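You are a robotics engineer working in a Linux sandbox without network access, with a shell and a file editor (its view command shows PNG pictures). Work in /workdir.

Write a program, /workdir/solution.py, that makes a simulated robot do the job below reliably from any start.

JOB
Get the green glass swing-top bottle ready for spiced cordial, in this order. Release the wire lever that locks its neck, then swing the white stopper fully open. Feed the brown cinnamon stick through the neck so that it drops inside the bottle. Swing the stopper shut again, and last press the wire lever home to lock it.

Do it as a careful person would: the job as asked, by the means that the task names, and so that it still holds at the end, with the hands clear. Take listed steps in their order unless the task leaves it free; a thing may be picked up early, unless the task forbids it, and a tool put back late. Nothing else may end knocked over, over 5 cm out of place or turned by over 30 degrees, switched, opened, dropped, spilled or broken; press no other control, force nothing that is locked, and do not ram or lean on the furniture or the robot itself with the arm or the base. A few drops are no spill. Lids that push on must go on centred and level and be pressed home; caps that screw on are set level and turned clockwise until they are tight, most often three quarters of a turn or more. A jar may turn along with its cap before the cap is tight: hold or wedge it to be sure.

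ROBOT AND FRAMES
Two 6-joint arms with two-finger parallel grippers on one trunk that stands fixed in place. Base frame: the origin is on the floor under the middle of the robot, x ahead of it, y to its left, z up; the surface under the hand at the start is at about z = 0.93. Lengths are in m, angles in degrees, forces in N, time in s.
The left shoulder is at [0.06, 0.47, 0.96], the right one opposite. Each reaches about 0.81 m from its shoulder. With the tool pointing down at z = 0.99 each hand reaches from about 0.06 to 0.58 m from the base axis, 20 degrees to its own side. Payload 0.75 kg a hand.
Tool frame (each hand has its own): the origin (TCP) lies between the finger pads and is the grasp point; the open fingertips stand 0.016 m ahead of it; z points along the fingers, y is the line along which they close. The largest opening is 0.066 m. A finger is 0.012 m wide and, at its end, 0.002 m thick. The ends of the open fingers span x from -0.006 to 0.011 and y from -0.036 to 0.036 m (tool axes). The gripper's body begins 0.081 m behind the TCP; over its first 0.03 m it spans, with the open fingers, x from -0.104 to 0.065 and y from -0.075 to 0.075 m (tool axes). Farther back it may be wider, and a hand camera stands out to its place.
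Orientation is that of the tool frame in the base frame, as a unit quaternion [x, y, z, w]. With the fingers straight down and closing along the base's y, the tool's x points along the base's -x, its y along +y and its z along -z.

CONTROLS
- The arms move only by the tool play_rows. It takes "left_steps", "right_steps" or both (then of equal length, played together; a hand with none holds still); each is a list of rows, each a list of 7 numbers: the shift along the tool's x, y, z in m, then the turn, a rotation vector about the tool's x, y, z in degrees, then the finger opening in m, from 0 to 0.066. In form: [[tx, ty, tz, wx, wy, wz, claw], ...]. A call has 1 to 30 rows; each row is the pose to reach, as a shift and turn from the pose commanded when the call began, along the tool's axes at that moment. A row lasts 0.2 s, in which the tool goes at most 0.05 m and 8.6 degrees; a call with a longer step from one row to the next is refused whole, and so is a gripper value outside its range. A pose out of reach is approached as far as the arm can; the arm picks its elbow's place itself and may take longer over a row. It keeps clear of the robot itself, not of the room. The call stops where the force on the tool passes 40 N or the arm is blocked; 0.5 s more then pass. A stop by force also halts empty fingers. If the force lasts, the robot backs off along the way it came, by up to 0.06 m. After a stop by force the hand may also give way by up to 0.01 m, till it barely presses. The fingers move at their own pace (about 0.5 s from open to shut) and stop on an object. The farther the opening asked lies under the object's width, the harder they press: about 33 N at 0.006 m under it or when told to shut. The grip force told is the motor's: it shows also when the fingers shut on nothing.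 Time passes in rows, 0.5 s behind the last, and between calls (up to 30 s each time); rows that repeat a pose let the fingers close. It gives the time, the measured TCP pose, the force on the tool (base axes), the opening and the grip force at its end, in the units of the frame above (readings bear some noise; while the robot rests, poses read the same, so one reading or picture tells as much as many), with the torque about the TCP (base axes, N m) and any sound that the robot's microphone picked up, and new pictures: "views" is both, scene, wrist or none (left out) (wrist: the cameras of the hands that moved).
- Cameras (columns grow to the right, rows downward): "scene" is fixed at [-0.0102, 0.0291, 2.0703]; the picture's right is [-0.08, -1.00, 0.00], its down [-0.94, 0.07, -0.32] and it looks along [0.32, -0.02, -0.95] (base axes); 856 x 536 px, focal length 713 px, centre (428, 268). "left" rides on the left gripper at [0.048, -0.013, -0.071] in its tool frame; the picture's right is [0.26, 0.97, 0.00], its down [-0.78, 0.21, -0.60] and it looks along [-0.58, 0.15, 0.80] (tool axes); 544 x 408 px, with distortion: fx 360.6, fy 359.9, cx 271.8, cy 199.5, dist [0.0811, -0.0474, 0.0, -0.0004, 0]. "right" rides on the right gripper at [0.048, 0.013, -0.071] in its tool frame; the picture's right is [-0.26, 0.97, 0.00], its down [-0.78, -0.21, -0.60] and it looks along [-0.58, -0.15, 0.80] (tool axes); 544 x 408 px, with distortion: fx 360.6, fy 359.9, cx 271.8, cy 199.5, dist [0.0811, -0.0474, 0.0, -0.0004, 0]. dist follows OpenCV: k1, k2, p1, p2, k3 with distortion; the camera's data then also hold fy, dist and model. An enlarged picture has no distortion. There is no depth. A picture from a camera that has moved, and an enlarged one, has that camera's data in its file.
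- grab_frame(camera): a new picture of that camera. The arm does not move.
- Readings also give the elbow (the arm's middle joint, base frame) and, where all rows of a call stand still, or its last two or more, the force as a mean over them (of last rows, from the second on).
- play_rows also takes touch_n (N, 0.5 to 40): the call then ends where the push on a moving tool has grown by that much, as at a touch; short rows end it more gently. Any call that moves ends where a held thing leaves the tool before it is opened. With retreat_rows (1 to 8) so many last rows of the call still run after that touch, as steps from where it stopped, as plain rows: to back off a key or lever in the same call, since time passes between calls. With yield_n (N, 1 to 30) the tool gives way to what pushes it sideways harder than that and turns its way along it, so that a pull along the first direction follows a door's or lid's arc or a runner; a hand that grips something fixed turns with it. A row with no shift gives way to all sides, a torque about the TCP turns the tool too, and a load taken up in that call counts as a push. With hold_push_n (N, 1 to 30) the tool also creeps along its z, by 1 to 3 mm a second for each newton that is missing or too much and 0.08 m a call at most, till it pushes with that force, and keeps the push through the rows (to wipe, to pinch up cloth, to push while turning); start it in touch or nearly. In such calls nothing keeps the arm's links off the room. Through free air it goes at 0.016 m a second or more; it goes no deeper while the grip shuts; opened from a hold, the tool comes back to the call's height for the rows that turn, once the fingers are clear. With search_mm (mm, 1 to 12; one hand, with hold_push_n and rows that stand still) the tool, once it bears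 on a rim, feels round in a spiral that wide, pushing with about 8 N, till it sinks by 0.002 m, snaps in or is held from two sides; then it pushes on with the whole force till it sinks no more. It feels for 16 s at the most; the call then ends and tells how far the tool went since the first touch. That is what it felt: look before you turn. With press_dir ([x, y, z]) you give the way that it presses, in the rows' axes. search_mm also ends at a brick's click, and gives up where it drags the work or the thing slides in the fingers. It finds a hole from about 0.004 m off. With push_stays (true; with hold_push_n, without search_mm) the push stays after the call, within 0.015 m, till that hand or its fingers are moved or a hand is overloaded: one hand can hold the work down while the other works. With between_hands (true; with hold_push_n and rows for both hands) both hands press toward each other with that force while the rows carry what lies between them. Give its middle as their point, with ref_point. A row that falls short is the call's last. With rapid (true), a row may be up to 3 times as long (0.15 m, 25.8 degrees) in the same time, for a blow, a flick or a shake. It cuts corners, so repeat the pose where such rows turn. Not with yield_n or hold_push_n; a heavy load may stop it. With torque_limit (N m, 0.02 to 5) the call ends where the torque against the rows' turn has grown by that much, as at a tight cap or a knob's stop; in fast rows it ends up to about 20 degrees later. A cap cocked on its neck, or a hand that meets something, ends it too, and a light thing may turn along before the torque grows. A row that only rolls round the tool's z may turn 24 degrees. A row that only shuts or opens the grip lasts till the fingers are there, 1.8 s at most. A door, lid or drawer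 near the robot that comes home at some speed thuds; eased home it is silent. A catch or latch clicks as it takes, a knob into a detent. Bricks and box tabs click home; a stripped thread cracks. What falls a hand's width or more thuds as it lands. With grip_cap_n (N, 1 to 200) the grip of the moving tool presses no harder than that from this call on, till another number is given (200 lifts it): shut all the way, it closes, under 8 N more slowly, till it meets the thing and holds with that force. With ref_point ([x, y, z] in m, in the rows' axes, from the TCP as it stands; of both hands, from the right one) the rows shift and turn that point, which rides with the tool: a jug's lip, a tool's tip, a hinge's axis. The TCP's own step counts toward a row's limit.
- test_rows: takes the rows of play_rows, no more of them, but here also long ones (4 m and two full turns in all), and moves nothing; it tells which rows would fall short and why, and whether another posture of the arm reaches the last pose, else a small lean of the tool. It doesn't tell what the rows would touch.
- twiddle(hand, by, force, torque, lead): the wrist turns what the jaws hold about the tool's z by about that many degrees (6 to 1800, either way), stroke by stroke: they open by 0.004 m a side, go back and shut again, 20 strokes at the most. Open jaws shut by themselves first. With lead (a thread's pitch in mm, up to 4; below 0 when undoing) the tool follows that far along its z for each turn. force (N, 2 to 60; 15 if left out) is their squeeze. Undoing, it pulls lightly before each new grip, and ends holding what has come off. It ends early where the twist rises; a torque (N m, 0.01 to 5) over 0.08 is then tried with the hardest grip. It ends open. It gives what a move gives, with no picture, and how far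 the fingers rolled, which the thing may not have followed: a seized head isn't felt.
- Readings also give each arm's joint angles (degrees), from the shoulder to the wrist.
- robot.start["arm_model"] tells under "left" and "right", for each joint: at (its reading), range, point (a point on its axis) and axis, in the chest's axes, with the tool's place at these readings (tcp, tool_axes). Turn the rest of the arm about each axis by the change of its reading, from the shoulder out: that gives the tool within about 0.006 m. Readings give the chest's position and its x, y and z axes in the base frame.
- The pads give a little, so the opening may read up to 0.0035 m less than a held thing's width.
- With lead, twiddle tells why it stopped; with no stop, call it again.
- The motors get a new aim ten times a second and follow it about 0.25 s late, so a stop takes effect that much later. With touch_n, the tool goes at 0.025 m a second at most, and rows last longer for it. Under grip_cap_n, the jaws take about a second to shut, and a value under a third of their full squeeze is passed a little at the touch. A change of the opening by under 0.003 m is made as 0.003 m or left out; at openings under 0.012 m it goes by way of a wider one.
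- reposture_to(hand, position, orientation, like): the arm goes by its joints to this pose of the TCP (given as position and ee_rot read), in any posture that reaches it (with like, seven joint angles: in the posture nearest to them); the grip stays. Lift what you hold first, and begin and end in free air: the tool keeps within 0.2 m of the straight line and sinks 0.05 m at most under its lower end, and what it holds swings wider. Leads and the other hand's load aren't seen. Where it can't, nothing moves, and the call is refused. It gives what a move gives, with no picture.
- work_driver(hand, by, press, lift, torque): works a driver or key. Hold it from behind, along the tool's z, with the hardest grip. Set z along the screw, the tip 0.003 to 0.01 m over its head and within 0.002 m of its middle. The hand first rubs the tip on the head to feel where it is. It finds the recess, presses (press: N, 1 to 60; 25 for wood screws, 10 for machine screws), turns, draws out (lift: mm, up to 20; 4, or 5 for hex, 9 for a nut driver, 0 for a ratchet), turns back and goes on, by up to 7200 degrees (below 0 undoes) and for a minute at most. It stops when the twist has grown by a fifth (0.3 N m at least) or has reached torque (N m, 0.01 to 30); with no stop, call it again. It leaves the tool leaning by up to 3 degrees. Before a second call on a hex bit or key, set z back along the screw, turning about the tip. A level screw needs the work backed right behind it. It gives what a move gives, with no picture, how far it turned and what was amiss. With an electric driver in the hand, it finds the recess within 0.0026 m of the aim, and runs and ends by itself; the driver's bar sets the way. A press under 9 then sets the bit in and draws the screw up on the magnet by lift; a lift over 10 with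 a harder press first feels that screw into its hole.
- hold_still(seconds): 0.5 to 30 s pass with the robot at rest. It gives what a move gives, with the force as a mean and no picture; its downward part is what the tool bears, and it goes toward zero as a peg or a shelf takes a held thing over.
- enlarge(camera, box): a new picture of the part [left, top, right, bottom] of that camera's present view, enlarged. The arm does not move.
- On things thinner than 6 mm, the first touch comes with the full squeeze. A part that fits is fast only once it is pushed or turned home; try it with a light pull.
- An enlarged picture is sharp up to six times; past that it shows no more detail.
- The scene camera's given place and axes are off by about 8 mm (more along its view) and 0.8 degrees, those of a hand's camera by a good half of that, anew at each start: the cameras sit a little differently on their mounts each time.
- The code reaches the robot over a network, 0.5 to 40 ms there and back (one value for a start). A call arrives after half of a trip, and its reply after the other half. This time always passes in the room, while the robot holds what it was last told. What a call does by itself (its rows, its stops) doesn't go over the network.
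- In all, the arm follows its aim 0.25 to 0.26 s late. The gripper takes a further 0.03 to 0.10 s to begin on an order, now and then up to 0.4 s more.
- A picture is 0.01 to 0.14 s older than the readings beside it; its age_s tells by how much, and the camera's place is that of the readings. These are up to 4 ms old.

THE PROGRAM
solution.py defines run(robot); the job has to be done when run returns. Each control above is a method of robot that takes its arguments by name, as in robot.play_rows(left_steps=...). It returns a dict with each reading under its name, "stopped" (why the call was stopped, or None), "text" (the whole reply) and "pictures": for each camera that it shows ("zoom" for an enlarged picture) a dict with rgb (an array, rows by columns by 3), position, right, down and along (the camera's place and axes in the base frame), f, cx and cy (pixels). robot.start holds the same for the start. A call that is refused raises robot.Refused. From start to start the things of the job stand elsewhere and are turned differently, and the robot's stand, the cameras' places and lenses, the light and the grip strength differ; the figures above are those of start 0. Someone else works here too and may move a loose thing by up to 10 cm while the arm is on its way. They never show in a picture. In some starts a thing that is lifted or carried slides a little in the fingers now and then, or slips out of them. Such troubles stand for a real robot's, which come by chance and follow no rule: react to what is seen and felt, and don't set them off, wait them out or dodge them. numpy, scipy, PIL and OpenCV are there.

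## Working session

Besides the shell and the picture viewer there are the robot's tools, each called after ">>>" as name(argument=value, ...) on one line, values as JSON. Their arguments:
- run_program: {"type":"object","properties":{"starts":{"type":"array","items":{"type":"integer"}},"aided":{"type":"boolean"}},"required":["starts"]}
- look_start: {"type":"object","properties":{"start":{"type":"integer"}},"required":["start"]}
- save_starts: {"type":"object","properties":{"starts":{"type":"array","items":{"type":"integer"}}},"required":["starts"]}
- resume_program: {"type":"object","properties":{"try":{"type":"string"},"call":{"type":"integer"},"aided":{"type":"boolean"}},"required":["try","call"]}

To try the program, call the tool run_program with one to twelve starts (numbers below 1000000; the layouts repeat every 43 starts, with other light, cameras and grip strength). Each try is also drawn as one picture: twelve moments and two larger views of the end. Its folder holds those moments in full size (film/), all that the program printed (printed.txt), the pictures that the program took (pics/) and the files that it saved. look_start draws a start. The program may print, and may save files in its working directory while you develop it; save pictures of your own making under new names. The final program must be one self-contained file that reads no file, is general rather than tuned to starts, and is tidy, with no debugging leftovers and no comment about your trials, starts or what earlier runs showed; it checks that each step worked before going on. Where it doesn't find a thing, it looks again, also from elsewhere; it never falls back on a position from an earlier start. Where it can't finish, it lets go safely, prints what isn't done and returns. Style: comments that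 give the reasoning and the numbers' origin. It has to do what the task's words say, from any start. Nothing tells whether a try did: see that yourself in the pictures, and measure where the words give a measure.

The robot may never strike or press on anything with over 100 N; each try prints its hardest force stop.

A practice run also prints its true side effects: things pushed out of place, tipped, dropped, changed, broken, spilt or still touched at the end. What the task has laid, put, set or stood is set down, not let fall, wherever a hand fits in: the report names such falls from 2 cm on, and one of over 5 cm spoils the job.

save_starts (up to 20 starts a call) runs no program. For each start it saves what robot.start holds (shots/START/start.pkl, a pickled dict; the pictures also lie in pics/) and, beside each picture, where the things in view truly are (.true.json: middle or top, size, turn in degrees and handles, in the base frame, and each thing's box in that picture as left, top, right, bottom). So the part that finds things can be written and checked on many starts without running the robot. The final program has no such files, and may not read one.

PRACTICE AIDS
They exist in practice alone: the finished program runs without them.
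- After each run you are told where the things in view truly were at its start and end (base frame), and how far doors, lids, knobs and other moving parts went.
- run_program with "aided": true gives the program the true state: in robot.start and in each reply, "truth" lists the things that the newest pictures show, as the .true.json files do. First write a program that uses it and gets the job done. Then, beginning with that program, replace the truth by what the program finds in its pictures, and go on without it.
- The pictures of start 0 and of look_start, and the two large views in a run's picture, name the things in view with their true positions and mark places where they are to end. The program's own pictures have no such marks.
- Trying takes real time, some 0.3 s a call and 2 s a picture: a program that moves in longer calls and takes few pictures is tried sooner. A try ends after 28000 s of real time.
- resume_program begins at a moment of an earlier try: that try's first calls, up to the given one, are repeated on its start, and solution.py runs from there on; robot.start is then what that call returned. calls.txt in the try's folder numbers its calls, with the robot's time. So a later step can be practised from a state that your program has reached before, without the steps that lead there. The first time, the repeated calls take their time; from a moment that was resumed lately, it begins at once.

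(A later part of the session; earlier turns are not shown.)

```bash
cd /workdir && cut -c1-175 runs/025_start36/log.txt | grep -v "^#[0-9]* [a-z_]*$" | awk 'NR<=70'
```

```text
#2 v1 d [ 4 -2 11] [352 -74 945] tilt [-2.6 -5.2] psi 148 =0.66 |  [355 -72 934] y-33 t0
#4 v2 d [ 3  2 16] [ 537  -46 1152] tilt [-1.1 -0.5] psi 23 L0 S-1 =0.58 |  L-0 S-0 [ 540  -48 1032] y23 t0
#9 v3 d [18 13 -7] [ 555  -33 1130] tilt [ 1.4 -2. ] psi 24 L0 S0 =0.56 |  L-0 S-0 [ 540  -48 1032] y23 t0
#9 bring left  [0.44  0.08  1.136]
#9 stroke left -20.725 [0.44  0.08  1.136] -64.09
#9 take_hold left -20.725
#11 v4 d [-1 -1  0] [ 553  -33 1137] tilt [-0.3  0.4] psi 24 L1 S0 =0.55 |  L-0 S-0 [ 540  -48 1032] y23 t0
#13 v5 d [ 0 -2  0] [ 553  -35 1136] tilt [-0.5  0.4] psi 25 L0 S-1 =0.55 |  L-0 S-0 [ 540  -48 1032] y23 t0
#15 v6 d [-1  0  0] [ 552  -35 1134] tilt [-0.4  0. ] psi 25 L-0 S-1 =0.53 |  L-0 S-0 [ 540  -48 1032] y23 t0
#17 v7 d [-4 -4 -5] [ 549  -39 1129] tilt [ 1.6 -0.6] psi 24 L0 S-1 =0.51 |  L-0 S-0 [ 540  -48 1032] y23 t0
#19 v8 d [ 0 -1  0] [ 547  -39 1131] tilt [-0.4 -0.1] psi 22 L1 S-1 =0.45 |  L-0 S-0 [ 540  -48 1032] y23 t0
#21 v9 d [ 1 -1  2] [ 549  -40 1133] tilt [0.7 0.3] psi 22 L-1 S1 =0.41 |  L-0 S-0 [ 540  -48 1032] y23 t0
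#23 v10 d [0 0 0] [ 548  -41 1133] tilt [ 0.  -0.1] psi 23 L-1 S0 =0.40 |  L-0 S-0 [ 540  -48 1032] y23 t0
#24 carry left -20.725 [0.44  0.08  1.136] -64.09
#27 STOP stopped in row 4 (left hand): the held thing left the tool; the commanded pose is now the measured one 
#27 TROUBLE carry the left arm was stopped: stopped in row 4 (left hand): the held thing left the tool; the commanded pose is now the measured one
#32 v11 d [ 4 -2  5] [ 550  -40 1133] tilt [-0.2  0.2] psi 18 L-0 S0 =0.38 |  L-0 S-0 [ 543  -48 1032] y3 t0
#32 stroke left -24.371 [0.44  0.08  1.136] -57.637
#32 take_hold left -24.371
#37 v12 d [2 0 4] [ 552  -40 1136] tilt [-0.3 -0.2] psi 17 L-0 S-0 =0.34 |  L-0 S-0 [ 543  -48 1032] y2 t0
#42 v13 d [-1  0 -2] [ 552  -40 1134] tilt [0.1 0.1] psi 13 L-0 S-0 =0.38 |  L-0 S-0 [ 543  -48 1032] y2 t0
#43 carry left -24.371 [0.44  0.08  1.136] -57.637
#54 v14 d [ 15 -18  -6] [ 515   -5 1135] tilt [-0.7 -0.9] psi -25 L0 S-1 =0.47 |  L-0 S-0 [ 502  -13 1033] y-27 t0
#54 stroke left -36.986 [0.44  0.08  1.136] -14.416
#54 take_hold left -36.986
#56 v15 d [-4  3 -2] [ 512   -1 1133] tilt [-0.3  1.1] psi -26 L0 S-1 =0.57 |  L-0 S-0 [ 502  -13 1032] y-27 t0
#59 v16 d [0 0 0] [ 512   -1 1132] tilt [-0.3  0.1] psi -26 L0 S-1 =0.51 |  L-0 S-0 [ 502  -13 1032] y-27 t0
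#64 v17 d [ 1 -2  1] [ 512   -3 1133] tilt [ 0.9 -0.5] psi -27 L0 S-1 =0.41 |  L-0 S-0 [ 502  -13 1032] y-27 t0
#65 carry left -36.986 [0.44  0.08  1.136] -14.416
#83 v18 d [ 5 -5  1] [ 441   76 1136] tilt [-0.9  0. ] psi -37 L0 S-1 =0.40 |  L-0 S-0 [ 430   63 1033] y-39 t0
#83 take_hold left -81.891
#85 v19 d [ 4 -2 11] [ 446   74 1147] tilt [-1.5  0.7] psi -35 L-0 S1 =0.53 |  L-0 S-0 [ 430   63 1032] y-39 t0
#89 v20 d [-1  1 -2] [ 446   74 1144] tilt [-0.4  1.4] psi -37 L-1 S0 =0.50 |  L-0 S-0 [ 430   63 1032] y-39 t0
#94 v21 d [-2  1 -2] [ 445   74 1141] tilt [-0.   0.2] psi -37 L0 S-1 =0.46 |  L-0 S-0 [ 430   63 1032] y-39 t0
#102 v22 d [-18 -21   8] [ 427   53 1149] tilt [-0.9 -0.4] psi -39 L0 S-1 =0.62 |  L0 S-0 [ 430   64 1033] y-39 t0
#104 v23 d [-1  3 -1] [ 427   56 1148] tilt [ 0.8 -1.9] psi -40 L1 S-1 =0.63 |  L-0 S-0 [ 430   64 1033] y-39 t0
#109 v24 d [ 1 -1 -1] [ 428   56 1144] tilt [-0.6  2.1] psi -40 L1 S-1 =0.60 |  L-0 S-0 [ 430   64 1033] y-39 t0
#113 v25 d [-2  3  1] [ 426   59 1147] tilt [ 0.  -0.2] psi -40 L59 S-1 =0.61 |  L60 S-0 [ 431   63 1033] y-39 t1
#113 swing_stopper 130.0
#115 v26 d [ 8 -5 -6] [ 434   54 1141] tilt [0.8 1.1] psi -39 L61 S-0 =0.59 |  L60 S-0 [ 431   63 1033] y-39 t1
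#118 v27 d [-1  2  0] [ 433   55 1142] tilt [-0.3  0. ] psi -39 L61 S-0 =0.60 |  L60 S-0 [ 431   63 1033] y-39 t1
#127 v28 d [0 1 3] [ 433   57 1145] tilt [-0.6 -1. ] psi -41 L60 S130 =0.56 |  L60 S130 [ 430   64 1033] y-39 t1
#134 v29 d [ 4 -2 11] [352 -74 945] tilt [-2.5 -5.4] psi 148 =0.66 |  [355 -72 934] y-33 t0
#138 v30 d [2 7 8] [353 -67 942] tilt [-0.9  3.3] psi -33 =0.67 |  [355 -72 934] y-33 t0
#141 v31 d [ 0 -1 -1] [352 -68 941] tilt [0.1 6.7] psi -33 =0.71 |  [355 -72 934] y-33 t0
#155 v32 d [11  0  0] [ 444   56 1143] tilt [-1.  -0.8] psi -42 L60 S130 =0.50 |  L60 S130 [ 430   64 1033] y-39 t1
#157 v33 d [-4 -2 -1] [ 441   55 1140] tilt [1.5 0.5] psi -43 L61 S129 =0.45 |  L60 S130 [ 430   64 1033] y-39 t1
#159 v34 d [-1  2  1] [ 439   57 1142] tilt [-1.1  0. ] psi -42 L60 S129 =0.44 |  L60 S130 [ 430   64 1033] y-39 t1
#160 v35 d [ 0 -2  0] [ 448    7 1147] tilt [ -7.7 -56.7] psi 100 =0.85 |  [ 441   15 1143] y-95 t95
#160    held [-2.6  0.  13.3] [ 1.   -0.   -0.06] out 29.6 end [  9.3 -47.9 -29.5] mid [ 10. -48.   5.] [ 11. -49.   6.] b=0.57
#161 enter_mouth  0.0
#163 v36 d [ 0 -1  0] [ 439   57 1189] tilt [ -6.8 -56.7] psi 87 =0.85 |  [ 432   64 1183] y-95 t94
#163    held [-2.4 -0.  13.3] [ 1.   -0.   -0.06] out 29.8 end [ 0.5  0.7 11.7] mid [ 0.  1. 47.] [ 2.  0. 46.] b=0.58
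#164 v37 d [ 1 -1 -1] [ 440   56 1187] tilt [ -6.8 -56.7] psi 91 =0.62 |  [ 432   64 1184] y-95 t94
#164    held [-2.4 -0.  13.3] [ 1.   -0.   -0.06] out 29.8 end [ 1.7  2.  11.7] mid [ 2.  2. 47.] [ 2.  0. 47.] b=0.58
#169 v38 d [ 0 -1  0] [ 437   55 1182] tilt [ -6.6 -56.7] psi 87 =0.85 |  [ 431   62 1177] y-95 t94
#169    held [-2.4  0.  13.3] [ 1.   -0.   -0.06] out 29.8 end [-0.  -0.2  4.9] mid [ 0. -0. 40.] [ 1. -2. 40.] b=0.57
#170 v39 d [ 0 -3 -1] [ 437   53 1181] tilt [ -6.7 -56.7] psi 91 =0.63 |  [ 431   61 1177] y-95 t94
#170    held [-2.4  0.  13.3] [ 1.   -0.   -0.06] out 29.8 end [-0.2 -0.6  4.9] mid [-0. -1. 40.] [ 1. -3. 40.] b=0.58
#174 v40 d [-2  2  0] [ 436   58 1142] tilt [-0.4 -0.4] psi -42 L59 S129 =0.46 |  L60 S130 [ 430   64 1033] y-39 t0
#176 v41 d [ 1 -1  0] [ 436   57 1142] tilt [-0.4  0. ] psi -41 L59 S129 =0.44 |  L60 S130 [ 430   64 1033] y-39 t0
#178 heard  thud
#185 v42 d [ 4  4 -2] [620 380 932] tilt [-1.4  2.5] psi 122 =0.10 |  [424  81 969] y164 t90
#186 v43 d [ 2  2 -1] [622 238 933] tilt [ 0.1 -1.1] psi 122 =0.08 |  [424  81 969] y164 t90
#187 v44 d [ 0 13  1] [620 343 935] tilt [ 1. -1.] psi 121 =0.07 |  [424  81 969] y164 t90
#188 v45 d [ 5 -3 -3] [ 635 -407  931] tilt [0.3 0.6] psi 67 =0.08 |  [424  81 969] y164 t90
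#188 swing_stopper 0.0
#195 v46 d [-2 -2  3] [ 434   55 1145] tilt [-0.5 -1.2] psi -41 L60 S131 =0.55 |  L59 S130 [ 430   64 1033] y-39 t0
#197 v47 d [-1  0 -1] [ 433   54 1142] tilt [-0.2  0.7] psi -41 L60 S130 =0.55 |  L59 S130 [ 430   64 1033] y-39 t0
#199 v48 d [ 0  1 -1] [ 432   55 1141] tilt [-0.1 -0.3] psi -42 L60 S130 =0.55 |  L59 S130 [ 430   64 1033] y-39 t0
```

```bash
cd /workdir && cut -c1-175 runs/025_start36/log.txt | grep -v "^#[0-9]* [a-z_]*$" | awk 'NR>95' | head -90
```

```text
#264 carry left -69.404 [ 0.548 -0.04   1.133] 39.693
#277 v60 d [ 7 -9  4] [ 469   49 1140] tilt [ 0.6 -0.2] psi -3 L1 S-0 =0.41 |  L-0 S-0 [ 453   37 1032] y-5 t0
#277 stroke left -60.147 [ 0.548 -0.04   1.133] 26.06
#277 take_hold left -60.147
#279 v61 d [ 1  1 -2] [ 469   51 1138] tilt [ 0.8 -0.7] psi -3 L0 S0 =0.46 |  L-0 S-0 [ 453   37 1032] y-5 t0
#282 v62 d [ 0 -1  0] [ 468   50 1139] tilt [ 0. -0.] psi -3 L1 S0 =0.42 |  L-0 S-0 [ 453   37 1032] y-5 t0
#287 v63 d [-3  1 -4] [ 465   50 1136] tilt [-0.6  0. ] psi -3 L1 S-0 =0.36 |  L-0 S-0 [ 453   37 1032] y-5 t0
#290 v64 d [ 0  0 -1] [ 466   51 1135] tilt [0.1 0. ] psi -3 L1 S-0 =0.35 |  L-0 S-0 [ 453   37 1032] y-5 t0
#291 carry left -60.147 [ 0.548 -0.04   1.133] 26.06
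#304 v65 d [  8 -11   3] [ 475   44 1138] tilt [0.1 0.3] psi 7 L1 S-0 =0.39 |  L-0 S-0 [ 461   30 1033] y5 t0
#304 stroke left -53.684 [ 0.548 -0.04   1.133] 16.096
#304 take_hold left -53.684
#308 v66 d [-2  0 -4] [ 472   44 1133] tilt [ 0.4 -0.5] psi 7 L1 S-0 =0.34 |  L-0 S-0 [ 460   31 1032] y5 t0
#313 v67 d [0 0 1] [ 472   44 1134] tilt [-0.1 -0. ] psi 6 L0 S-1 =0.34 |  L-0 S-0 [ 460   31 1032] y5 t0
#314 carry left -53.684 [ 0.548 -0.04   1.133] 16.096
#318 STOP stopped in row 2 (left hand): the held thing left the tool; the commanded pose is now the measured one 
#318 TROUBLE carry the left arm was stopped: stopped in row 2 (left hand): the held thing left the tool; the commanded pose is now the measured one
#323 v68 d [ 10 -13   2] [ 482   35 1136] tilt [0.5 0.1] psi 11 L0 S0 =0.45 |  L-0 S-0 [ 469   22 1032] y9 t0
#323 stroke left -52.206 [ 0.548 -0.04   1.133] 11.783
#323 take_hold left -52.206
#326 v69 d [-2  1 -4] [ 479   36 1132] tilt [-0.3  0. ] psi 12 L1 S-0 =0.34 |  L-0 S-0 [ 469   22 1032] y9 t0
#330 v70 d [0 0 1] [ 480   36 1133] tilt [ 0.1 -0.1] psi 12 L1 S-0 =0.35 |  L-0 S-0 [ 469   22 1032] y9 t0
#331 carry left -52.206 [ 0.548 -0.04   1.133] 11.783
#349 v71 d [ 16 -10   0] [ 565  -50 1134] tilt [-0.9  2. ] psi 27 L1 S-1 =0.44 |  L-0 S-0 [ 559  -67 1033] y26 t1
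#349 stroke left -44.852 [ 0.548 -0.04   1.133] -3.384
#349 take_hold left -44.852
#354 v72 d [ 6 -6 -1] [ 571  -58 1132] tilt [ 1.7 -2. ] psi 28 L0 S-0 =0.40 |  L-0 S-0 [ 560  -68 1032] y26 t0
#359 v73 d [-1 -1  0] [ 569  -57 1132] tilt [-0.1 -0. ] psi 28 L0 S0 =0.39 |  L-0 S-0 [ 560  -68 1032] y26 t0
#360 carry left -44.852 [ 0.548 -0.04   1.133] -3.384
#367 STOP stopped in row 3 (left hand): the force on the tool passed its limit at 40 N (the readings are from after the stop); the commanded pose is now the measured one 
#367 TROUBLE carry the left arm was stopped: stopped in row 3 (left hand): the force on the tool passed its limit at 40 N (the readings are from after the stop); the commanded
#372 v74 d [ 15 -15  -4] [ 585  -77 1128] tilt [ 2.5 -4.1] psi 26 L-0 S1 =0.19 |  L-0 S-0 [ 565  -78 1032] y21 t0
#372 TROUBLE stroke the bottle was not seen where it should be
#372 TROUBLE bring the bottle was not seen where it should be
#372 TROUBLE put_back the bottle was not seen where it should be
#376 come_near left
#378 v75 d [ -7 -18  33] [ 562  -75 1166] tilt [-0.7  0.7] psi 22 L0 S-1 =0.58 |  L-0 S-0 [ 565  -78 1032] y21 t0
#379 v76 d [0 0 0] [ 562  -75 1165] tilt [-0.6  0.6] psi 22 L0 S-1 =0.59 |  L-0 S-0 [ 565  -78 1032] y21 t0
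#385 v77 d [19 11 -6] [ 581  -64 1130] tilt [ 1.5 -1.9] psi 22 L0 S0 =0.56 |  L-0 S-0 [ 565  -78 1032] y21 t0
#385 bring left  [0.4   0.02  1.136]
#385 stroke left -45.622 [ 0.548 -0.04   1.133] 1.316
#385 take_hold left -45.622
#388 v78 d [-2  1 -1] [ 578  -62 1136] tilt [-0.2  0.2] psi 22 L1 S1 =0.55 |  L-0 S-0 [ 565  -78 1032] y21 t0
#390 v79 d [-1 -1  0] [ 577  -63 1136] tilt [-0.2  0.1] psi 21 L0 S-0 =0.54 |  L-0 S-0 [ 565  -78 1032] y21 t0
#392 v80 d [0 0 0] [ 577  -64 1135] tilt [-0.2 -0.3] psi 21 L0 S-0 =0.51 |  L-0 S-0 [ 565  -78 1032] y21 t0
#394 v81 d [-1 -1 -1] [ 576  -65 1135] tilt [ 0.1 -0.1] psi 21 L0 S-0 =0.48 |  L-0 S-0 [ 565  -78 1032] y21 t0
#399 v82 d [-1 -1 -1] [ 575  -66 1134] tilt [0.1 0.5] psi 21 L1 S-0 =0.37 |  L-0 S-0 [ 565  -78 1032] y21 t0
#403 v83 d [-1  0 -2] [ 574  -66 1132] tilt [ 0.1 -0.1] psi 21 L0 S0 =0.38 |  L-0 S-0 [ 565  -78 1032] y21 t0
#404 carry left -45.622 [ 0.548 -0.04   1.133] 1.316
#408 STOP stopped in row 4 (left hand): the force on the tool passed its limit at 40 N (the readings are from after the stop); the commanded pose is now the measured one 
#408 TROUBLE carry the left arm was stopped: stopped in row 4 (left hand): the force on the tool passed its limit at 40 N (the readings are from after the stop); the commanded
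#413 v84 d [ 3 -4  3] [ 580  -72 1135] tilt [-0.2  0.1] psi 23 L1 S1 =0.35 |  L-0 S-0 [ 570  -83 1032] y21 t0
#413 stroke left -46.205 [ 0.548 -0.04   1.133] -0.104
#413 take_hold left -46.205
#418 v85 d [-1  1 -1] [ 579  -71 1134] tilt [-1.1  0.2] psi 22 L1 S-1 =0.31 |  L-0 S-0 [ 570  -83 1032] y21 t0
#422 v86 d [ 0  1 -2] [ 580  -71 1132] tilt [ 1.2 -0.3] psi 22 L0 S-0 =0.37 |  L-0 S-0 [ 570  -83 1032] y21 t0
#423 carry left -46.205 [ 0.548 -0.04   1.133] -0.104
#427 STOP stopped in row 3 (left hand): the force on the tool passed its limit at 40 N (the readings are from after the stop); the commanded pose is now the measured one 
#427 TROUBLE carry the left arm was stopped: stopped in row 3 (left hand): the force on the tool passed its limit at 40 N (the readings are from after the stop); the commanded
#432 v87 d [ 8 -8 -1] [ 587  -78 1134] tilt [-0.3  0.2] psi 15 L-0 S-0 =0.36 |  L-0 S-0 [ 578  -89 1032] y8 t0
#432 stroke left -49.144 [ 0.548 -0.04   1.133] 7.719
#432 take_hold left -49.144
#437 v88 d [-1  3 -4] [ 587  -76 1131] tilt [ 0.3 -0.1] psi 12 L-1 S1 =0.31 |  L-0 S-0 [ 577  -89 1032] y8 t0
#442 v89 d [ 2 -1  4] [ 588  -76 1135] tilt [-0.2  0.1] psi 9 L0 S0 =0.39 |  L-0 S-0 [ 577  -89 1032] y8 t0
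#447 v90 d [0 0 1] [ 588  -77 1136] tilt [-0.2 -0.1] psi 9 L-0 S0 =0.40 |  L-0 S-0 [ 577  -89 1032] y8 t0
#448 carry left -49.144 [ 0.548 -0.04   1.133] 7.719
#456 STOP stopped in row 5 (left hand): the force on the tool passed its limit at 40 N (the readings are from after the stop); the commanded pose is now the measured one 
#456 TROUBLE carry the left arm was stopped: stopped in row 5 (left hand): the force on the tool passed its limit at 40 N (the readings are from after the stop); the commanded
#461 v91 d [ 14 -15  -1] [ 586  -84 1134] tilt [ 0.2 -0. ] psi 12 L-0 S0 =0.43 |  L-0 S-0 [ 576  -96 1032] y11 t0
#461 stroke left -49.997 [ 0.548 -0.04   1.133] 10.954
#461 take_hold left -49.997
#466 v92 d [ 1 -1  2] [ 587  -85 1136] tilt [-3.4  0.6] psi 17 L1 S0 =0.32 |  L-0 S-0 [ 578  -99 1032] y19 t0
#471 v93 d [-1  0 -3] [ 592  -86 1133] tilt [ 3.1 -0.6] psi 20 L0 S-0 =0.36 |  L-0 S-0 [ 578  -99 1032] y19 t0
#476 v94 d [0 0 1] [ 588  -86 1134] tilt [0.1 0.1] psi 20 L1 S-0 =0.38 |  L-0 S-0 [ 578  -99 1032] y19 t0
#477 carry left -49.997 [ 0.548 -0.04   1.133] 10.954
#480 STOP stopped in row 3 (left hand): the force on the tool passed its limit at 40 N (the readings are from after the stop); the commanded pose is now the measured one 
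#480 TROUBLE carry the left arm was stopped: stopped in row 3 (left hand): the force on the tool passed its limit at 40 N (the readings are from after the stop); the commanded
#485 v95 d [ 15 -16  -1] [ 598  -93 1135] tilt [ 0.9 -1.1] psi 21 L1 S-0 =0.47 |  L-0 S-0 [ 585 -100 1033] y21 t0
#485 TROUBLE bring the bottle is out of reach
#485 TROUBLE put_back the bottle is out of reach
#489 come_near left
#491 v96 d [-15  -5  30] [ 582  -97 1166] tilt [-0.8  0.9] psi 22 L0 S-1 =0.58 |  L-0 S-0 [ 586 -100 1032] y21 t0
#492 v97 d [ 0  0 -3] [ 582  -97 1163] tilt [-0.7  0.7] psi 22 L1 S-2 =0.59 |  L-0 S-0 [ 586 -100 1032] y21 t0
#498 v98 d [20 10 -6] [ 602  -87 1130] tilt [ 1.8 -2. ] psi 22 L1 S0 =0.56 |  L-0 S-0 [ 586 -100 1032] y21 t0
#498 bring left  [0.4   0.02  1.136]
#498 TROUBLE bring the bottle is out of reach
#498 TROUBLE put_back the bottle is out of reach
#501 come_near left
#503 v99 d [-19 -11  30] [ 582  -96 1168] tilt [-0.8  0.8] psi 22 L0 S-1 =0.57 |  L-0 S-0 [ 586 -100 1032] y21 t0
#504 v100 d [ 0  0 -4] [ 582  -97 1164] tilt [-0.6  0.6] psi 22 L1 S-2 =0.59 |  L-0 S-0 [ 586 -100 1032] y21 t0
```

```bash
cd /workdir && cut -c1-175 runs/025_start39/log.txt | grep -v "^#[0-9]* [a-z_]*$" | head -64
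```

```text
#2 v1 d [-1  3 -9] [ 355 -179  925] tilt [ 0.1 -2.3] psi 91 =0.65 |  [ 355 -185  934] y-89 t0
#4 v2 d [1 2 2] [ 583  -52 1139] tilt [-0.7 -0.2] psi -7 L-0 S-1 =0.55 |  L-0 S-0 [ 587  -58 1032] y-7 t0
#10 v3 d [-20 -32  -4] [ 563  -84 1133] tilt [-6.4 -8.2] psi -9 L1 S0 =0.56 |  L-0 S-0 [ 587  -58 1032] y-7 t0
#10 bring left  [0.4   0.02  1.136]
#10 stroke left -44.107 [0.4   0.02  1.136] -18.927
#10 take_hold left -44.107
#12 v4 d [2 1 1] [ 569  -78 1143] tilt [-0.3  0.3] psi -9 L1 S0 =0.57 |  L-0 S-0 [ 587  -58 1032] y-7 t0
#14 v5 d [-1  3 -2] [ 567  -75 1141] tilt [-1.   0.7] psi -9 L0 S-1 =0.57 |  L-0 S-0 [ 587  -58 1032] y-7 t0
#16 v6 d [2 0 0] [ 570  -76 1138] tilt [ 0.7 -0.4] psi -9 L0 S-1 =0.53 |  L-0 S-0 [ 587  -58 1032] y-7 t0
#18 v7 d [ 1  1 -1] [ 570  -74 1139] tilt [-0.3 -0.2] psi -9 L0 S-0 =0.49 |  L-0 S-0 [ 587  -58 1032] y-7 t0
#23 v8 d [2 1 0] [ 572  -73 1138] tilt [0.  0.1] psi -9 L-0 S1 =0.40 |  L-0 S-0 [ 587  -58 1032] y-7 t0
#28 v9 d [1 0 0] [ 573  -73 1139] tilt [ 0.3 -0. ] psi -9 L-0 S1 =0.41 |  L-0 S-0 [ 587  -58 1032] y-7 t0
#29 carry left -44.107 [0.4   0.02  1.136] -18.927
#34 STOP stopped in row 2 (left hand): the force on the tool passed its limit at 40 N (the readings are from after the stop); the commanded pose is now the measured one 
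#34 TROUBLE carry the left arm was stopped: stopped in row 2 (left hand): the force on the tool passed its limit at 40 N (the readings are from after the stop); the commanded 
#39 v10 d [14 -8 16] [ 591  -83 1156] tilt [ 7.2 -3.5] psi -6 L-0 S-1 =0.22 |  L-0 S-0 [ 586  -57 1032] y-8 t0
#39 TROUBLE stroke the bottle was not seen where it should be
#39 TROUBLE bring the bottle was not seen where it should be
#39 TROUBLE release_lever the bottle was not seen where it should be
#45 v11 d [ 9 21 -2] [ 581  -51 1137] tilt [-0.7 -0.2] psi -9 L0 S-0 =0.56 |  L-0 S-0 [ 584  -57 1032] y-8 t0
#46 v12 d [-1  0  1] [ 581  -51 1138] tilt [-0.8 -0.1] psi -8 L-0 S-1 =0.55 |  L-0 S-0 [ 584  -57 1032] y-8 t0
#52 v13 d [-22 -31  -5] [ 559  -82 1132] tilt [-7.6 -7.4] psi -11 L0 S-0 =0.56 |  L-0 S-0 [ 584  -57 1032] y-8 t0
#52 bring left  [0.4   0.02  1.136]
#52 stroke left -41.607 [0.4   0.02  1.136] -17.414
#52 take_hold left -41.607
#55 v14 d [1 2 1] [ 564  -76 1139] tilt [-0.7  0.6] psi -11 L0 S-1 =0.57 |  L-0 S-0 [ 584  -57 1032] y-8 t0
#57 v15 d [2 0 0] [ 566  -75 1137] tilt [ 0.8 -0.4] psi -10 L0 S-1 =0.57 |  L-0 S-0 [ 584  -57 1032] y-8 t0
#59 v16 d [1 1 0] [ 566  -74 1138] tilt [ 0.3 -0.4] psi -11 L1 S-1 =0.54 |  L-0 S-0 [ 584  -57 1032] y-8 t0
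#64 v17 d [2 1 0] [ 568  -73 1139] tilt [ 0.2 -0.5] psi -11 L0 S-0 =0.49 |  L-0 S-0 [ 584  -57 1032] y-8 t0
#69 v18 d [2 2 0] [ 570  -71 1139] tilt [-0.1  0.1] psi -10 L-0 S1 =0.42 |  L-0 S-0 [ 584  -57 1032] y-8 t0
#73 v19 d [0 0 0] [ 570  -71 1139] tilt [-0.1  0.1] psi -10 L-0 S0 =0.42 |  L-0 S-0 [ 584  -57 1032] y-8 t0
#74 carry left -41.607 [0.4   0.02  1.136] -17.414
#79 STOP stopped in row 2 (left hand): the force on the tool passed its limit at 40 N (the readings are from after the stop); the commanded pose is now the measured one 
#79 TROUBLE carry the left arm was stopped: stopped in row 2 (left hand): the force on the tool passed its limit at 40 N (the readings are from after the stop); the commanded 
#84 v20 d [15 -6 15] [ 587  -80 1154] tilt [ 7.4 -2.8] psi -9 L0 S-0 =0.22 |  L-0 S-0 [ 582  -56 1032] y-8 t0
#84 TROUBLE stroke the bottle was not seen where it should be
#84 TROUBLE bring the bottle was not seen where it should be
#84 TROUBLE release_lever the bottle was not seen where it should be
#90 v21 d [ 8 21 -2] [ 579  -50 1137] tilt [-0.6 -0.2] psi -8 L0 S-1 =0.57 |  L-0 S-0 [ 582  -56 1032] y-8 t0
#91 v22 d [0 0 1] [ 579  -50 1137] tilt [-0.8 -0.1] psi -8 L-0 S-1 =0.55 |  L-0 S-0 [ 582  -56 1032] y-8 t0
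#97 v23 d [-22 -31  -5] [ 556  -81 1132] tilt [-7.  -7.5] psi -10 L0 S-0 =0.56 |  L-0 S-0 [ 582  -56 1032] y-8 t0
#97 bring left  [0.4   0.02  1.136]
#97 stroke left -42.17 [0.4   0.02  1.136] -18.269
#97 take_hold left -42.17
#99 v24 d [2 2 1] [ 562  -75 1140] tilt [-0.9  0.3] psi -10 L0 S-0 =0.58 |  L-0 S-0 [ 582  -56 1032] y-8 t0
#101 v25 d [0 2 0] [ 563  -74 1138] tilt [-0.2  0.3] psi -10 L0 S-1 =0.58 |  L-0 S-0 [ 582  -56 1032] y-8 t0
#103 v26 d [1 0 0] [ 564  -74 1137] tilt [ 0.9 -0.6] psi -10 L0 S-1 =0.53 |  L-0 S-0 [ 582  -56 1032] y-8 t0
#105 v27 d [3 1 1] [ 566  -72 1139] tilt [ 0.4 -0.7] psi -10 L-0 S-0 =0.49 |  L-0 S-0 [ 582  -56 1032] y-8 t0
#110 v28 d [ 2  2 -1] [ 567  -70 1139] tilt [-0.4  0.4] psi -10 L-0 S0 =0.42 |  L-0 S-0 [ 582  -56 1032] y-8 t0
#111 carry left -42.17 [0.4   0.02  1.136] -18.269
#116 STOP stopped in row 2 (left hand): the force on the tool passed its limit at 40 N (the readings are from after the stop); the commanded pose is now the measured one 
#116 TROUBLE carry the left arm was stopped: stopped in row 2 (left hand): the force on the tool passed its limit at 40 N (the readings are from after the stop); the commanded
#121 v29 d [-3  1  1] [ 568  -72 1139] tilt [-0.2  0.2] psi -11 L-0 S0 =0.32 |  L-0 S-0 [ 583  -58 1033] y-9 t0
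#121 stroke left -41.749 [0.4   0.02  1.136] -16.632
#121 take_hold left -41.749
#126 v30 d [-1 -1 -1] [ 568  -74 1138] tilt [ 0.2 -0.8] psi -11 L0 S1 =0.31 |  L-0 S-0 [ 582  -58 1033] y-10 t0
#131 v31 d [1 1 1] [ 569  -72 1139] tilt [0.1 0.5] psi -12 L-0 S0 =0.42 |  L-0 S-0 [ 583  -58 1032] y-10 t0
#132 carry left -41.749 [0.4   0.02  1.136] -16.632
#137 STOP stopped in row 2 (left hand): the force on the tool passed its limit at 40 N (the readings are from after the stop); the commanded pose is now the measured one 
#137 TROUBLE carry the left arm was stopped: stopped in row 2 (left hand): the force on the tool passed its limit at 40 N (the readings are from after the stop); the commanded
#142 v32 d [-6  3  1] [ 566  -72 1140] tilt [ 0.2 -0.4] psi -12 L-0 S1 =0.31 |  L-0 S-0 [ 580  -57 1032] y-11 t0
#142 stroke left -42.588 [0.4   0.02  1.136] -16.143
#142 take_hold left -42.588
#147 v33 d [-1  1 -2] [ 565  -70 1137] tilt [-0.1  0.4] psi -12 L-0 S1 =0.32 |  L-0 S-0 [ 580  -57 1032] y-11 t0
```

```bash
cd /workdir && awk -F'[# ]' '($2>=21 && $2<=84) || ($2>=328 && $2<=372)' runs/025_start36/moves.txt | cut -c1-200 | sed 's/  */ /g'
```

```text
#22 l p=[ 0.5445 -0.0386 1.0704] e=[ 0.3 0.4 -0.3] gap=0.0659 q=[ 56. 40. 0. 64. 75. -37. -71.] sag=[-0. 1. -0. 0.8 0.1 -0. 0. ] {'step': 0.01}
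#25 l p=[ 0.5449 -0.041 1.0741] e=[ 0.9 -1.9 -14.4] gap=0.0544 q=[ 56. 40. -0. 62. 79. -36. -76.] sag=[-0. 1.8 -0. 0.9 0.4 0. 0.1] {'step': 0.005}
#26 l p=[ 0.5446 -0.0426 1.0757] e=[ 0.6 -3.5 -12.8] gap=0.0544 q=[ 56. 40. -0. 62. 79. -35. -76.] sag=[-0. 2.6 -0. 0.9 0.3 0.4 -0. ] {'step': 0.005}
#27 l p=[ 0.5433 -0.0375 1.0989] e=[ 0. -0. -0.] gap=0.0349 q=[ 56. 38. -0. 62. 79. -36. -75.] sag=[-0. 2.6 -0. 0.9 0.3 0.4 -0. ] {'step': 0.005}
#28 l p=[ 0.5432 -0.0373 1.0986] e=[-0.1 0.2 9.7] gap=0.0346 q=[ 56. 39. -0. 62. 76. -37. -72.] sag=[-0. 2.6 -0. 0.9 0.3 0.4 -0. ] {'step': 0.004, 'free': False}
#29 l p=[ 0.543 -0.0371 1.0985] e=[-0.3 0.4 14.6] gap=0.0346 q=[ 56. 39. -0. 63. 75. -37. -71.] sag=[-0. 2.6 -0. 0.9 0.3 0.4 -0. ] {'step': 0.004, 'free': False}
#33 l p=[ 0.5487 -0.0399 1.0535] e=[ 1.9 -1.1 -17. ] gap=0.0659 q=[ 54. 40. -0. 66. 70. -32. -67.] sag=[-0.1 1.8 -0. 0.9 0.1 0.1 -0.5] {'step': 0.01}
#34 l p=[ 0.5485 -0.0402 1.0536] e=[ 1.7 -1.4 -16.9] gap=0.0659 q=[ 54. 40. 0. 66. 70. -32. -66.] sag=[-0.2 2.6 -0. 1.1 0.1 0.3 -0.3] {'step': 0.01}
#35 l p=[ 0.5483 -0.0409 1.0544] e=[ 1.5 -2.1 -16.1] gap=0.0659 q=[ 54. 40. -0. 66. 70. -32. -66.] sag=[-0.3 3.4 -0. 1.1 0.1 0.6 -0.3] {'step': 0.01}
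#36 l p=[ 0.547 -0.041 1.0596] e=[ 0.2 -2.2 -10.9] gap=0.0659 q=[ 55. 40. 0. 66. 70. -32. -66.] sag=[-0.2 4.2 -0. 1.1 -0.3 0.6 -0.2] {'step': 0.01}
#38 l p=[ 0.5471 -0.0407 1.0685] e=[-1.8 -2.3 -5.7] gap=0.0659 q=[ 54. 39. 0. 66. 71. -32. -67.] sag=[-0. 4.5 -0. 1.2 0. 0.6 -0.2] {'step': 0.01}
#39 l p=[ 0.5486 -0.0387 1.0761] e=[-0.3 -0.3 1.9] gap=0.0659 q=[ 54. 39. 0. 65. 71. -32. -68.] sag=[-0. 4.4 -0. 1.1 0.3 0.7 -0.5] {'step': 0.01}
#40 l p=[ 0.549 -0.0379 1.0772] e=[0.1 0.5 3. ] gap=0.0659 q=[ 54. 39. -0. 65. 70. -32. -67.] sag=[ 0. 4.3 -0. 1. -0. 0.4 -0.3] {'step': 0.01}
#41 l p=[ 0.5492 -0.0371 1.0741] e=[ 0.3 1.3 -0.1] gap=0.0659 q=[ 54. 39. -0. 66. 71. -32. -67.] sag=[-0. 4.2 -0. 1.1 0.3 0.3 0. ] {'step': 0.01}
#44 l p=[ 0.5478 -0.0405 1.0768] e=[ -0.2 -2. -13.5] gap=0.0493 q=[ 54. 39. 0. 64. 76. -31. -73.] sag=[ 0. 4.8 -0. 1.3 1.1 0.6 -0.7] {'step': 0.005}
#45 l p=[ 0.5487 -0.0403 1.082 ] e=[ 0.7 -1.8 -8.3] gap=0.0493 q=[ 54. 39. 0. 64. 75. -31. -72.] sag=[ 0. 5.3 -0. 1.2 1.5 0.9 -1.1] {'step': 0.005}
#46 l p=[ 0.5486 -0.0388 1.09 ] e=[ 0.6 -0.3 -0.3] gap=0.0493 q=[ 54. 38. -0. 64. 74. -31. -71.] sag=[-0. 5.5 -0. 1.1 1. 0.8 -0.7] {'step': 0.005}
#47 l p=[ 0.5317 -0.022 1.0946] e=[-0.6 -1.1 3.2] gap=0.0493 q=[ 52. 30. 0. 77. 53. -24. -51.] sag=[ 0. 5.4 0. 1. 0.5 0.7 -0.5] {'step': 0.012, 'swing': 4}
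#48 l p=[ 0.5162 -0.0045 1.0952] e=[-0.5 -1.3 3.8] gap=0.0493 q=[ 48. 25. 0. 86. 22. -20. -21.] sag=[ 0.1 5.4 0. 0.6 0.1 1. -0.6] {'step': 0.012, 'swing': 4}
#49 l p=[0.4991 0.013 1.0929] e=[-2.1 -1.3 1.5] gap=0.0464 q=[ 45. 20. 0. 93. -14. -21. 12.] sag=[ 0.2 5.2 0. 0.6 -0.7 1.3 -0.1] {'step': 0.012, 'swing': 4}
#50 l p=[0.5006 0.0175 1.0911] e=[-0.6 3.2 9.7] gap=0.0464 q=[ 44. 20. -0. 94. -12. -23. 11.] sag=[ 0.2 5.2 0. 0.6 -0.7 1.3 -0.1] {'step': 0.004, 'free': False}
#51 l p=[0.4998 0.018 1.0899] e=[-1.4 3.7 13.5] gap=0.0464 q=[ 44. 20. 0. 95. -12. -24. 11.] sag=[ 0.2 5.2 0. 0.6 -0.7 1.3 -0.1] {'step': 0.004, 'free': False}
#55 l p=[0.4558 0.0424 1.0984] e=[-0.8 1.8 11.3] gap=0.0655 q=[ 52. 12. -0. 105. 32. -29. -29.] sag=[-0.2 3.4 -0. 1. -0.4 0.8 0.1] {'step': 0.012, 'swing': 6}
#57 l p=[0.4768 0.023 1.0802] e=[-1.3 -1.1 3. ] gap=0.0655 q=[ 52. 18. 0. 100. 30. -30. -27.] sag=[-0.2 3.2 -0. 0.9 -0.7 1. 0.2] {'step': 0.01}
#58 l p=[0.4786 0.0243 1.079 ] e=[0.5 0.2 1.8] gap=0.0655 q=[ 52. 19. 0. 100. 30. -30. -27.] sag=[-0.2 3.2 -0. 0.7 -0.5 1.1 0.2] {'step': 0.01}
#60 l p=[0.5079 0.0008 1.0665] e=[-0.7 -0.5 -2.6] gap=0.0655 q=[ 50. 26. 0. 91. 29. -28. -27.] sag=[-0.1 3.2 -0. 0.9 -0.6 1.1 -0. ] {'step': 0.01}
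#61 l p=[0.5088 0.0021 1.0665] e=[ 0.2 0.8 -2.6] gap=0.0655 q=[ 50. 26. -0. 91. 30. -28. -28.] sag=[-0.1 3.3 -0. 1. 0. 1. -0.4] {'step': 0.01}
#62 l p=[0.5089 0.0004 1.0696] e=[ 0.3 -0.9 0.5] gap=0.0655 q=[ 50. 26. -0. 90. 29. -28. -27.] sag=[-0.1 3.4 -0. 0.9 -0.4 1.1 -0.1] {'step': 0.01}
#63 l p=[0.5098 0.0013 1.0694] e=[1.2 0. 0.3] gap=0.0655 q=[ 50. 26. -0. 90. 30. -28. -27.] sag=[-0.2 3.5 -0. 0.6 -0. 1.2 -0.4] {'step': 0.01}
#66 l p=[ 0.5091 -0.0016 1.0722] e=[ 0.7 -1.9 -16.4] gap=0.0526 q=[ 51. 25. -0. 89. 35. -24. -33.] sag=[-0. 4.3 -0. 0.9 0.4 0.9 -1. ] {'step': 0.005}
#67 l p=[ 0.5094 -0.0009 1.0773] e=[ 1. -1.2 -11.3] gap=0.0518 q=[ 50. 25. 0. 88. 35. -24. -33.] sag=[-0.1 4.9 -0. 1. 0.5 1.1 -0.8] {'step': 0.005}
#68 l p=[ 0.5088 -0.0003 1.0852] e=[ 0.4 -0.6 -3.4] gap=0.0518 q=[ 50. 24. -0. 88. 35. -24. -33.] sag=[-0. 5.2 -0. 0.9 0.8 1.2 -1.3] {'step': 0.005}
#69 l p=[ 0.508 -0.0007 1.0896] e=[-0.4 -1. 1. ] gap=0.0518 q=[ 50. 24. 0. 88. 34. -24. -32.] sag=[-0. 5.2 -0. 0.9 -0. 1. -0.5] {'step': 0.005}
#70 l p=[0.5084 0.0013 1.0915] e=[ 0. 1. -1.2] gap=0.0518 q=[ 50. 24. 0. 88. 36. -23. -33.] sag=[-0.1 5.1 -0. 1.1 0. 1.1 -0.1] {'step': 0.005}
#71 l p=[0.4937 0.0152 1.098 ] e=[-0.5 -1.7 5.3] gap=0.0515 q=[ 49. 19. 0. 94. 23. -24. -22.] sag=[-0. 5. -0. 0.7 -0.2 1.2 -0.1] {'step': 0.012, 'swing': 4}
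#72 l p=[0.4791 0.0331 1.0959] e=[-0.9 -0.3 2.7] gap=0.0515 q=[ 48. 15. -0. 101. 11. -24. -11.] sag=[-0.1 4.8 -0. 0.6 -0.8 1.4 0.3] {'step': 0.012, 'swing': 4}
#73 l p=[0.4654 0.0494 1.0954] e=[-0.4 -0.6 2.2] gap=0.0515 q=[ 46. 12. -0. 106. 2. -26. -2.] sag=[ 0. 4.8 -0. 0.5 -0.4 1.3 -0.3] {'step': 0.012, 'swing': 4}
#74 l p=[0.4505 0.0665 1.0947] e=[-1.2 -0.1 1.5] gap=0.0515 q=[ 44. 8. -0. 111. -10. -27. 8.] sag=[ 0. 4.6 -0. 0.5 -1. 1.5 0. ] {'step': 0.012, 'swing': 4}
#75 l p=[0.4371 0.0824 1.0957] e=[-0.4 -0.7 2.5] gap=0.0515 q=[ 42. 5. 0. 116. -20. -30. 16.] sag=[-0. 4.5 -0. 0.3 -1.8 1.5 0.6] {'step': 0.012, 'swing': 4}
#76 l p=[0.4362 0.0854 1.0918] e=[-1.3 2.3 8.6] gap=0.0515 q=[ 42. 5. 0. 117. -18. -31. 15.] sag=[-0. 4.5 -0. 0.3 -1.8 1.5 0.6] {'step': 0.004, 'free': False}
#77 l p=[0.4356 0.0857 1.0865] e=[-1.9 2.6 8.3] gap=0.0515 q=[ 42. 5. -0. 117. -18. -32. 15.] sag=[-0. 4.5 -0. 0.3 -1.8 1.5 0.6] {'step': 0.004, 'free': False}
#78 l p=[0.4364 0.0857 1.0821] e=[-1.1 2.6 8.9] gap=0.0515 q=[ 42. 6. -0. 118. -17. -33. 14.] sag=[-0. 4.5 -0. 0.3 -1.8 1.5 0.6] {'step': 0.004, 'free': False}
#79 l p=[0.4361 0.086 1.0771] e=[-1.4 2.9 8.9] gap=0.0515 q=[ 42. 6. -0. 118. -17. -34. 14.] sag=[-0. 4.5 -0. 0.3 -1.8 1.5 0.6] {'step': 0.004, 'free': False}
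#80 l p=[0.4366 0.0866 1.077 ] e=[-0.9 3.5 13.8] gap=0.0515 q=[ 42. 7. -0. 118. -15. -35. 13.] sag=[-0. 4.5 -0. 0.3 -1.8 1.5 0.6] {'step': 0.004, 'free': False}
#84 l p=[0.4244 0.1451 1.089 ] e=[-7. -3.7 1.5] gap=0.0659 q=[ 20. 9. 0. 111. -79. -65. 58.] sag=[ 0.2 3. -0. 0.2 -0.8 1.1 0.4] {'step': 0.012, 'swing': 6}
#328 l p=[0.476 0.0381 1.0707] e=[-0.8 -0.7 0.6] gap=0.0655 q=[ 43. 17. -0. 104. -19. -31. 15.] sag=[-0.1 5.3 0. 1.2 -1.9 1. 0.9] {'step': 0.01}
#329 l p=[0.477 0.0392 1.0708] e=[0.2 0.4 0.7] gap=0.0655 q=[ 43. 17. 0. 104. -18. -31. 15.] sag=[-0. 5.2 0. 1.2 -1.6 0.9 0.5] {'step': 0.01}
#332 l p=[0.4788 0.0377 1.0715] e=[ 1.7 -1.1 -17.4] gap=0.0536 q=[ 43. 17. 0. 103. -21. -27. 18.] sag=[-0. 6. -0. 1.4 -1.5 1.3 0.4] {'step': 0.005}
#333 l p=[0.4783 0.038 1.0807] e=[ 1.2 -0.8 -8.2] gap=0.0515 q=[ 43. 16. -0. 102. -21. -28. 18.] sag=[-0. 6.6 -0. 1.5 -1.6 1.3 0.5] {'step': 0.005}
#334 l p=[0.4766 0.0373 1.086 ] e=[-0.5 -1.5 -2.9] gap=0.0515 q=[ 43. 15. 0. 102. -22. -27. 19.] sag=[-0. 6.8 -0. 1.4 -2.4 1.6 1.3] {'step': 0.005}
#335 l p=[0.4782 0.0392 1.0891] e=[1.1 0.4 0.2] gap=0.0515 q=[ 43. 15. 0. 102. -21. -27. 18.] sag=[-0.1 6.9 0. 1.2 -2.4 1.7 1.4] {'step': 0.005}
#336 l p=[0.4764 0.0391 1.0904] e=[-0.7 0.3 -2.4] gap=0.0515 q=[ 43. 15. -0. 102. -22. -27. 19.] sag=[-0.2 6.8 0. 1.4 -3.1 1.9 2. ] {'step': 0.005}
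#337 l p=[0.4883 0.0255 1.1033] e=[-2.3 2. 10.5] gap=0.0515 q=[ 44. 17. 0. 97. -13. -24. 11.] sag=[-0.1 6. 0. 1.5 -2.6 1.8 1.7] {'step': 0.012, 'swing': 4}
#338 l p=[0.5034 0.009 1.0929] e=[-0.7 0.9 0.1] gap=0.0515 q=[ 46. 21. 0. 92. -5. -23. 4.] sag=[-0.1 5.9 0. 1.9 -2.1 1.3 1.3] {'step': 0.012, 'swing': 4}
#339 l p=[ 0.5176 -0.0066 1.0912] e=[-0. 0.6 -1.6] gap=0.0515 q=[ 47. 25. 0. 86. 5. -20. -5.] sag=[-0. 5.9 0. 2.1 -1.5 1.2 0.9] {'step': 0.012, 'swing': 4}
#340 l p=[ 0.5309 -0.0218 1.0912] e=[-0.3 0.7 -1.6] gap=0.0515 q=[ 48. 29. 0. 80. 16. -17. -15.] sag=[-0.1 5.8 0. 2.3 -2. 1.4 1.7] {'step': 0.012, 'swing': 4}
#341 l p=[ 0.5453 -0.0367 1.0902] e=[ 0.6 1.2 -2.6] gap=0.0515 q=[ 49. 33. 0. 72. 31. -16. -31.] sag=[-0.1 5.9 0. 2.5 -1.7 1.2 1.5] {'step': 0.012, 'swing': 4}
#342 l p=[ 0.5447 -0.0386 1.0862] e=[-0. -0.7 3.4] gap=0.0515 q=[ 49. 34. 0. 73. 30. -18. -29.] sag=[-0.1 5.9 0. 2.5 -1.7 1.2 1.5] {'step': 0.004, 'free': False}
#343 l p=[ 0.5446 -0.0385 1.0806] e=[-0.1 -0.6 2.8] gap=0.0515 q=[ 49. 34. 0. 73. 28. -18. -27.] sag=[-0.1 5.9 0. 2.5 -1.7 1.2 1.5] {'step': 0.004, 'free': False}
#344 l p=[ 0.5446 -0.039 1.0759] e=[-0.1 -1.1 3.1] gap=0.0515 q=[ 49. 35. -0. 73. 28. -19. -27.] sag=[-0.1 5.9 0. 2.5 -1.7 1.2 1.5] {'step': 0.004, 'free': False}
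#345 l p=[ 0.5445 -0.0386 1.0753] e=[-0.2 -0.7 7.5] gap=0.0515 q=[ 49. 35. 0. 74. 26. -20. -26.] sag=[-0.1 5.9 0. 2.5 -1.7 1.2 1.5] {'step': 0.004, 'free': False}
#346 l p=[ 0.5443 -0.0381 1.0751] e=[-0.4 -0.2 12.3] gap=0.0515 q=[ 49. 35. -0. 74. 26. -21. -25.] sag=[-0.1 5.9 0. 2.5 -1.7 1.2 1.5] {'step': 0.004, 'free': False}
#350 l p=[ 0.5611 -0.0487 1.0615] e=[-1.7 0.8 -9.3] gap=0.0655 q=[ 47. 39. -0. 69. 6. -18. -5.] sag=[ 0.1 5.3 -0. 2. -0.8 0.6 -0. ] {'step': 0.01}
#351 l p=[ 0.563 -0.0492 1.0673] e=[ 0.2 0.3 -3.5] gap=0.0655 q=[ 46. 39. 0. 68. 2. -17. -2.] sag=[-0.1 5.4 -0. 2.2 -1.6 0.7 0.8] {'step': 0.01}
#352 l p=[ 0.5623 -0.0503 1.0702] e=[-0.5 -0.8 -0.6] gap=0.0655 q=[ 46. 39. 0. 67. 6. -17. -5.] sag=[ 0. 5.5 -0. 2.2 -1. 0.5 0.3] {'step': 0.01}
#353 l p=[ 0.5621 -0.0507 1.0699] e=[-0.7 -1.2 -0.9] gap=0.0655 q=[ 46. 39. -0. 67. 5. -17. -4.] sag=[ 0.1 5.6 -0. 2.1 -1.2 0.7 0.6] {'step': 0.01}
#355 l p=[ 0.5663 -0.0519 1.0713] e=[-0.4 1.4 1.4] gap=0.0655 q=[ 46. 40. 0. 65. 7. -13. -7.] sag=[ 0.1 5.3 -0. 2.4 -0.7 0.5 0.4] {'step': 0.01}
#356 l p=[ 0.5661 -0.0537 1.0682] e=[-0.6 -0.4 -1.7] gap=0.0655 q=[ 46. 40. -0. 65. 4. -12. -5.] sag=[-0. 5.3 -0. 2.6 -1.5 0.4 1.2] {'step': 0.01}
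#357 l p=[ 0.5663 -0.0538 1.0685] e=[-0.4 -0.5 -1.4] gap=0.0655 q=[ 46. 40. -0. 64. 5. -12. -6.] sag=[-0. 5.4 -0. 2.6 -2.3 0.5 2. ] {'step': 0.01}
#358 l p=[ 0.5665 -0.0542 1.0707] e=[-0.2 -0.9 0.8] gap=0.0655 q=[ 46. 40. -0. 64. 6. -12. -6.] sag=[-0. 5.4 -0. 2.4 -3. 0.6 2.4] {'step': 0.01}
#361 l p=[ 0.5673 -0.0555 1.0727] e=[ 1.3 -1.7 -15.4] gap=0.0522 q=[ 46. 40. -0. 63. 10. -10. -10.] sag=[ 0. 6.2 -0. 2.5 -2.3 0.6 1.8] {'step': 0.005}
#362 l p=[ 0.5667 -0.056 1.0749] e=[ 0.7 -2.2 -13.2] gap=0.0511 q=[ 46. 40. 0. 63. 9. -9. -10.] sag=[ 0.1 7. -0. 2.4 -2.1 1. 1.5] {'step': 0.005}
#363 l p=[ 0.5675 -0.0553 1.0772] e=[ 1.5 -1.5 -10.9] gap=0.0508 q=[ 46. 40. -0. 63. 10. -10. -10.] sag=[ 0.1 7.7 -0. 2.3 -1.6 1.1 1.1] {'step': 0.005}
#364 l p=[ 0.567 -0.0556 1.0776] e=[ 1. -1.8 -10.5] gap=0.0508 q=[ 46. 40. 0. 63. 8. -10. -9.] sag=[ 0.1 8.5 -0. 2.3 -2.1 1. 1.5] {'step': 0.005}
#365 l p=[ 0.5683 -0.0544 1.0785] e=[ 2.3 -0.6 -12.9] gap=0.0508 q=[ 46. 40. 0. 62. 11. -9. -11.] sag=[ 0.1 9.2 -0. 2.3 -1.3 1. 0.7] {'step': 0.005}
#366 l p=[ 0.5669 -0.0562 1.0804] e=[ 0.9 -2.4 -11. ] gap=0.0508 q=[46. 40. 0. 62. 7. -9. -7.] sag=[ 0. 10. -0. 2.2 -2.1 1.2 1.5] {'step': 0.005}
#367 l p=[ 0.5665 -0.0563 1.0805] e=[0. 0. 0.] gap=0.0508 q=[46. 40. 0. 62. 6. -9. -6.] sag=[ 0. 10. -0. 2.2 -2.1 1.2 1.5] {'step': 0.005}
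#368 l p=[ 0.5668 -0.0568 1.0766] e=[ 0.3 -0.5 6.1] gap=0.0508 q=[ 46. 40. -0. 63. 6. -11. -6.] sag=[ 0. 10. -0. 2.2 -2.1 1.2 1.5] {'step': 0.004, 'free': False}
#369 l p=[ 0.5666 -0.0564 1.0765] e=[ 0.1 -0.1 11. ] gap=0.0508 q=[ 46. 40. -0. 63. 5. -12. -4.] sag=[ 0. 10. -0. 2.2 -2.1 1.2 1.5] {'step': 0.004, 'free': False}
```

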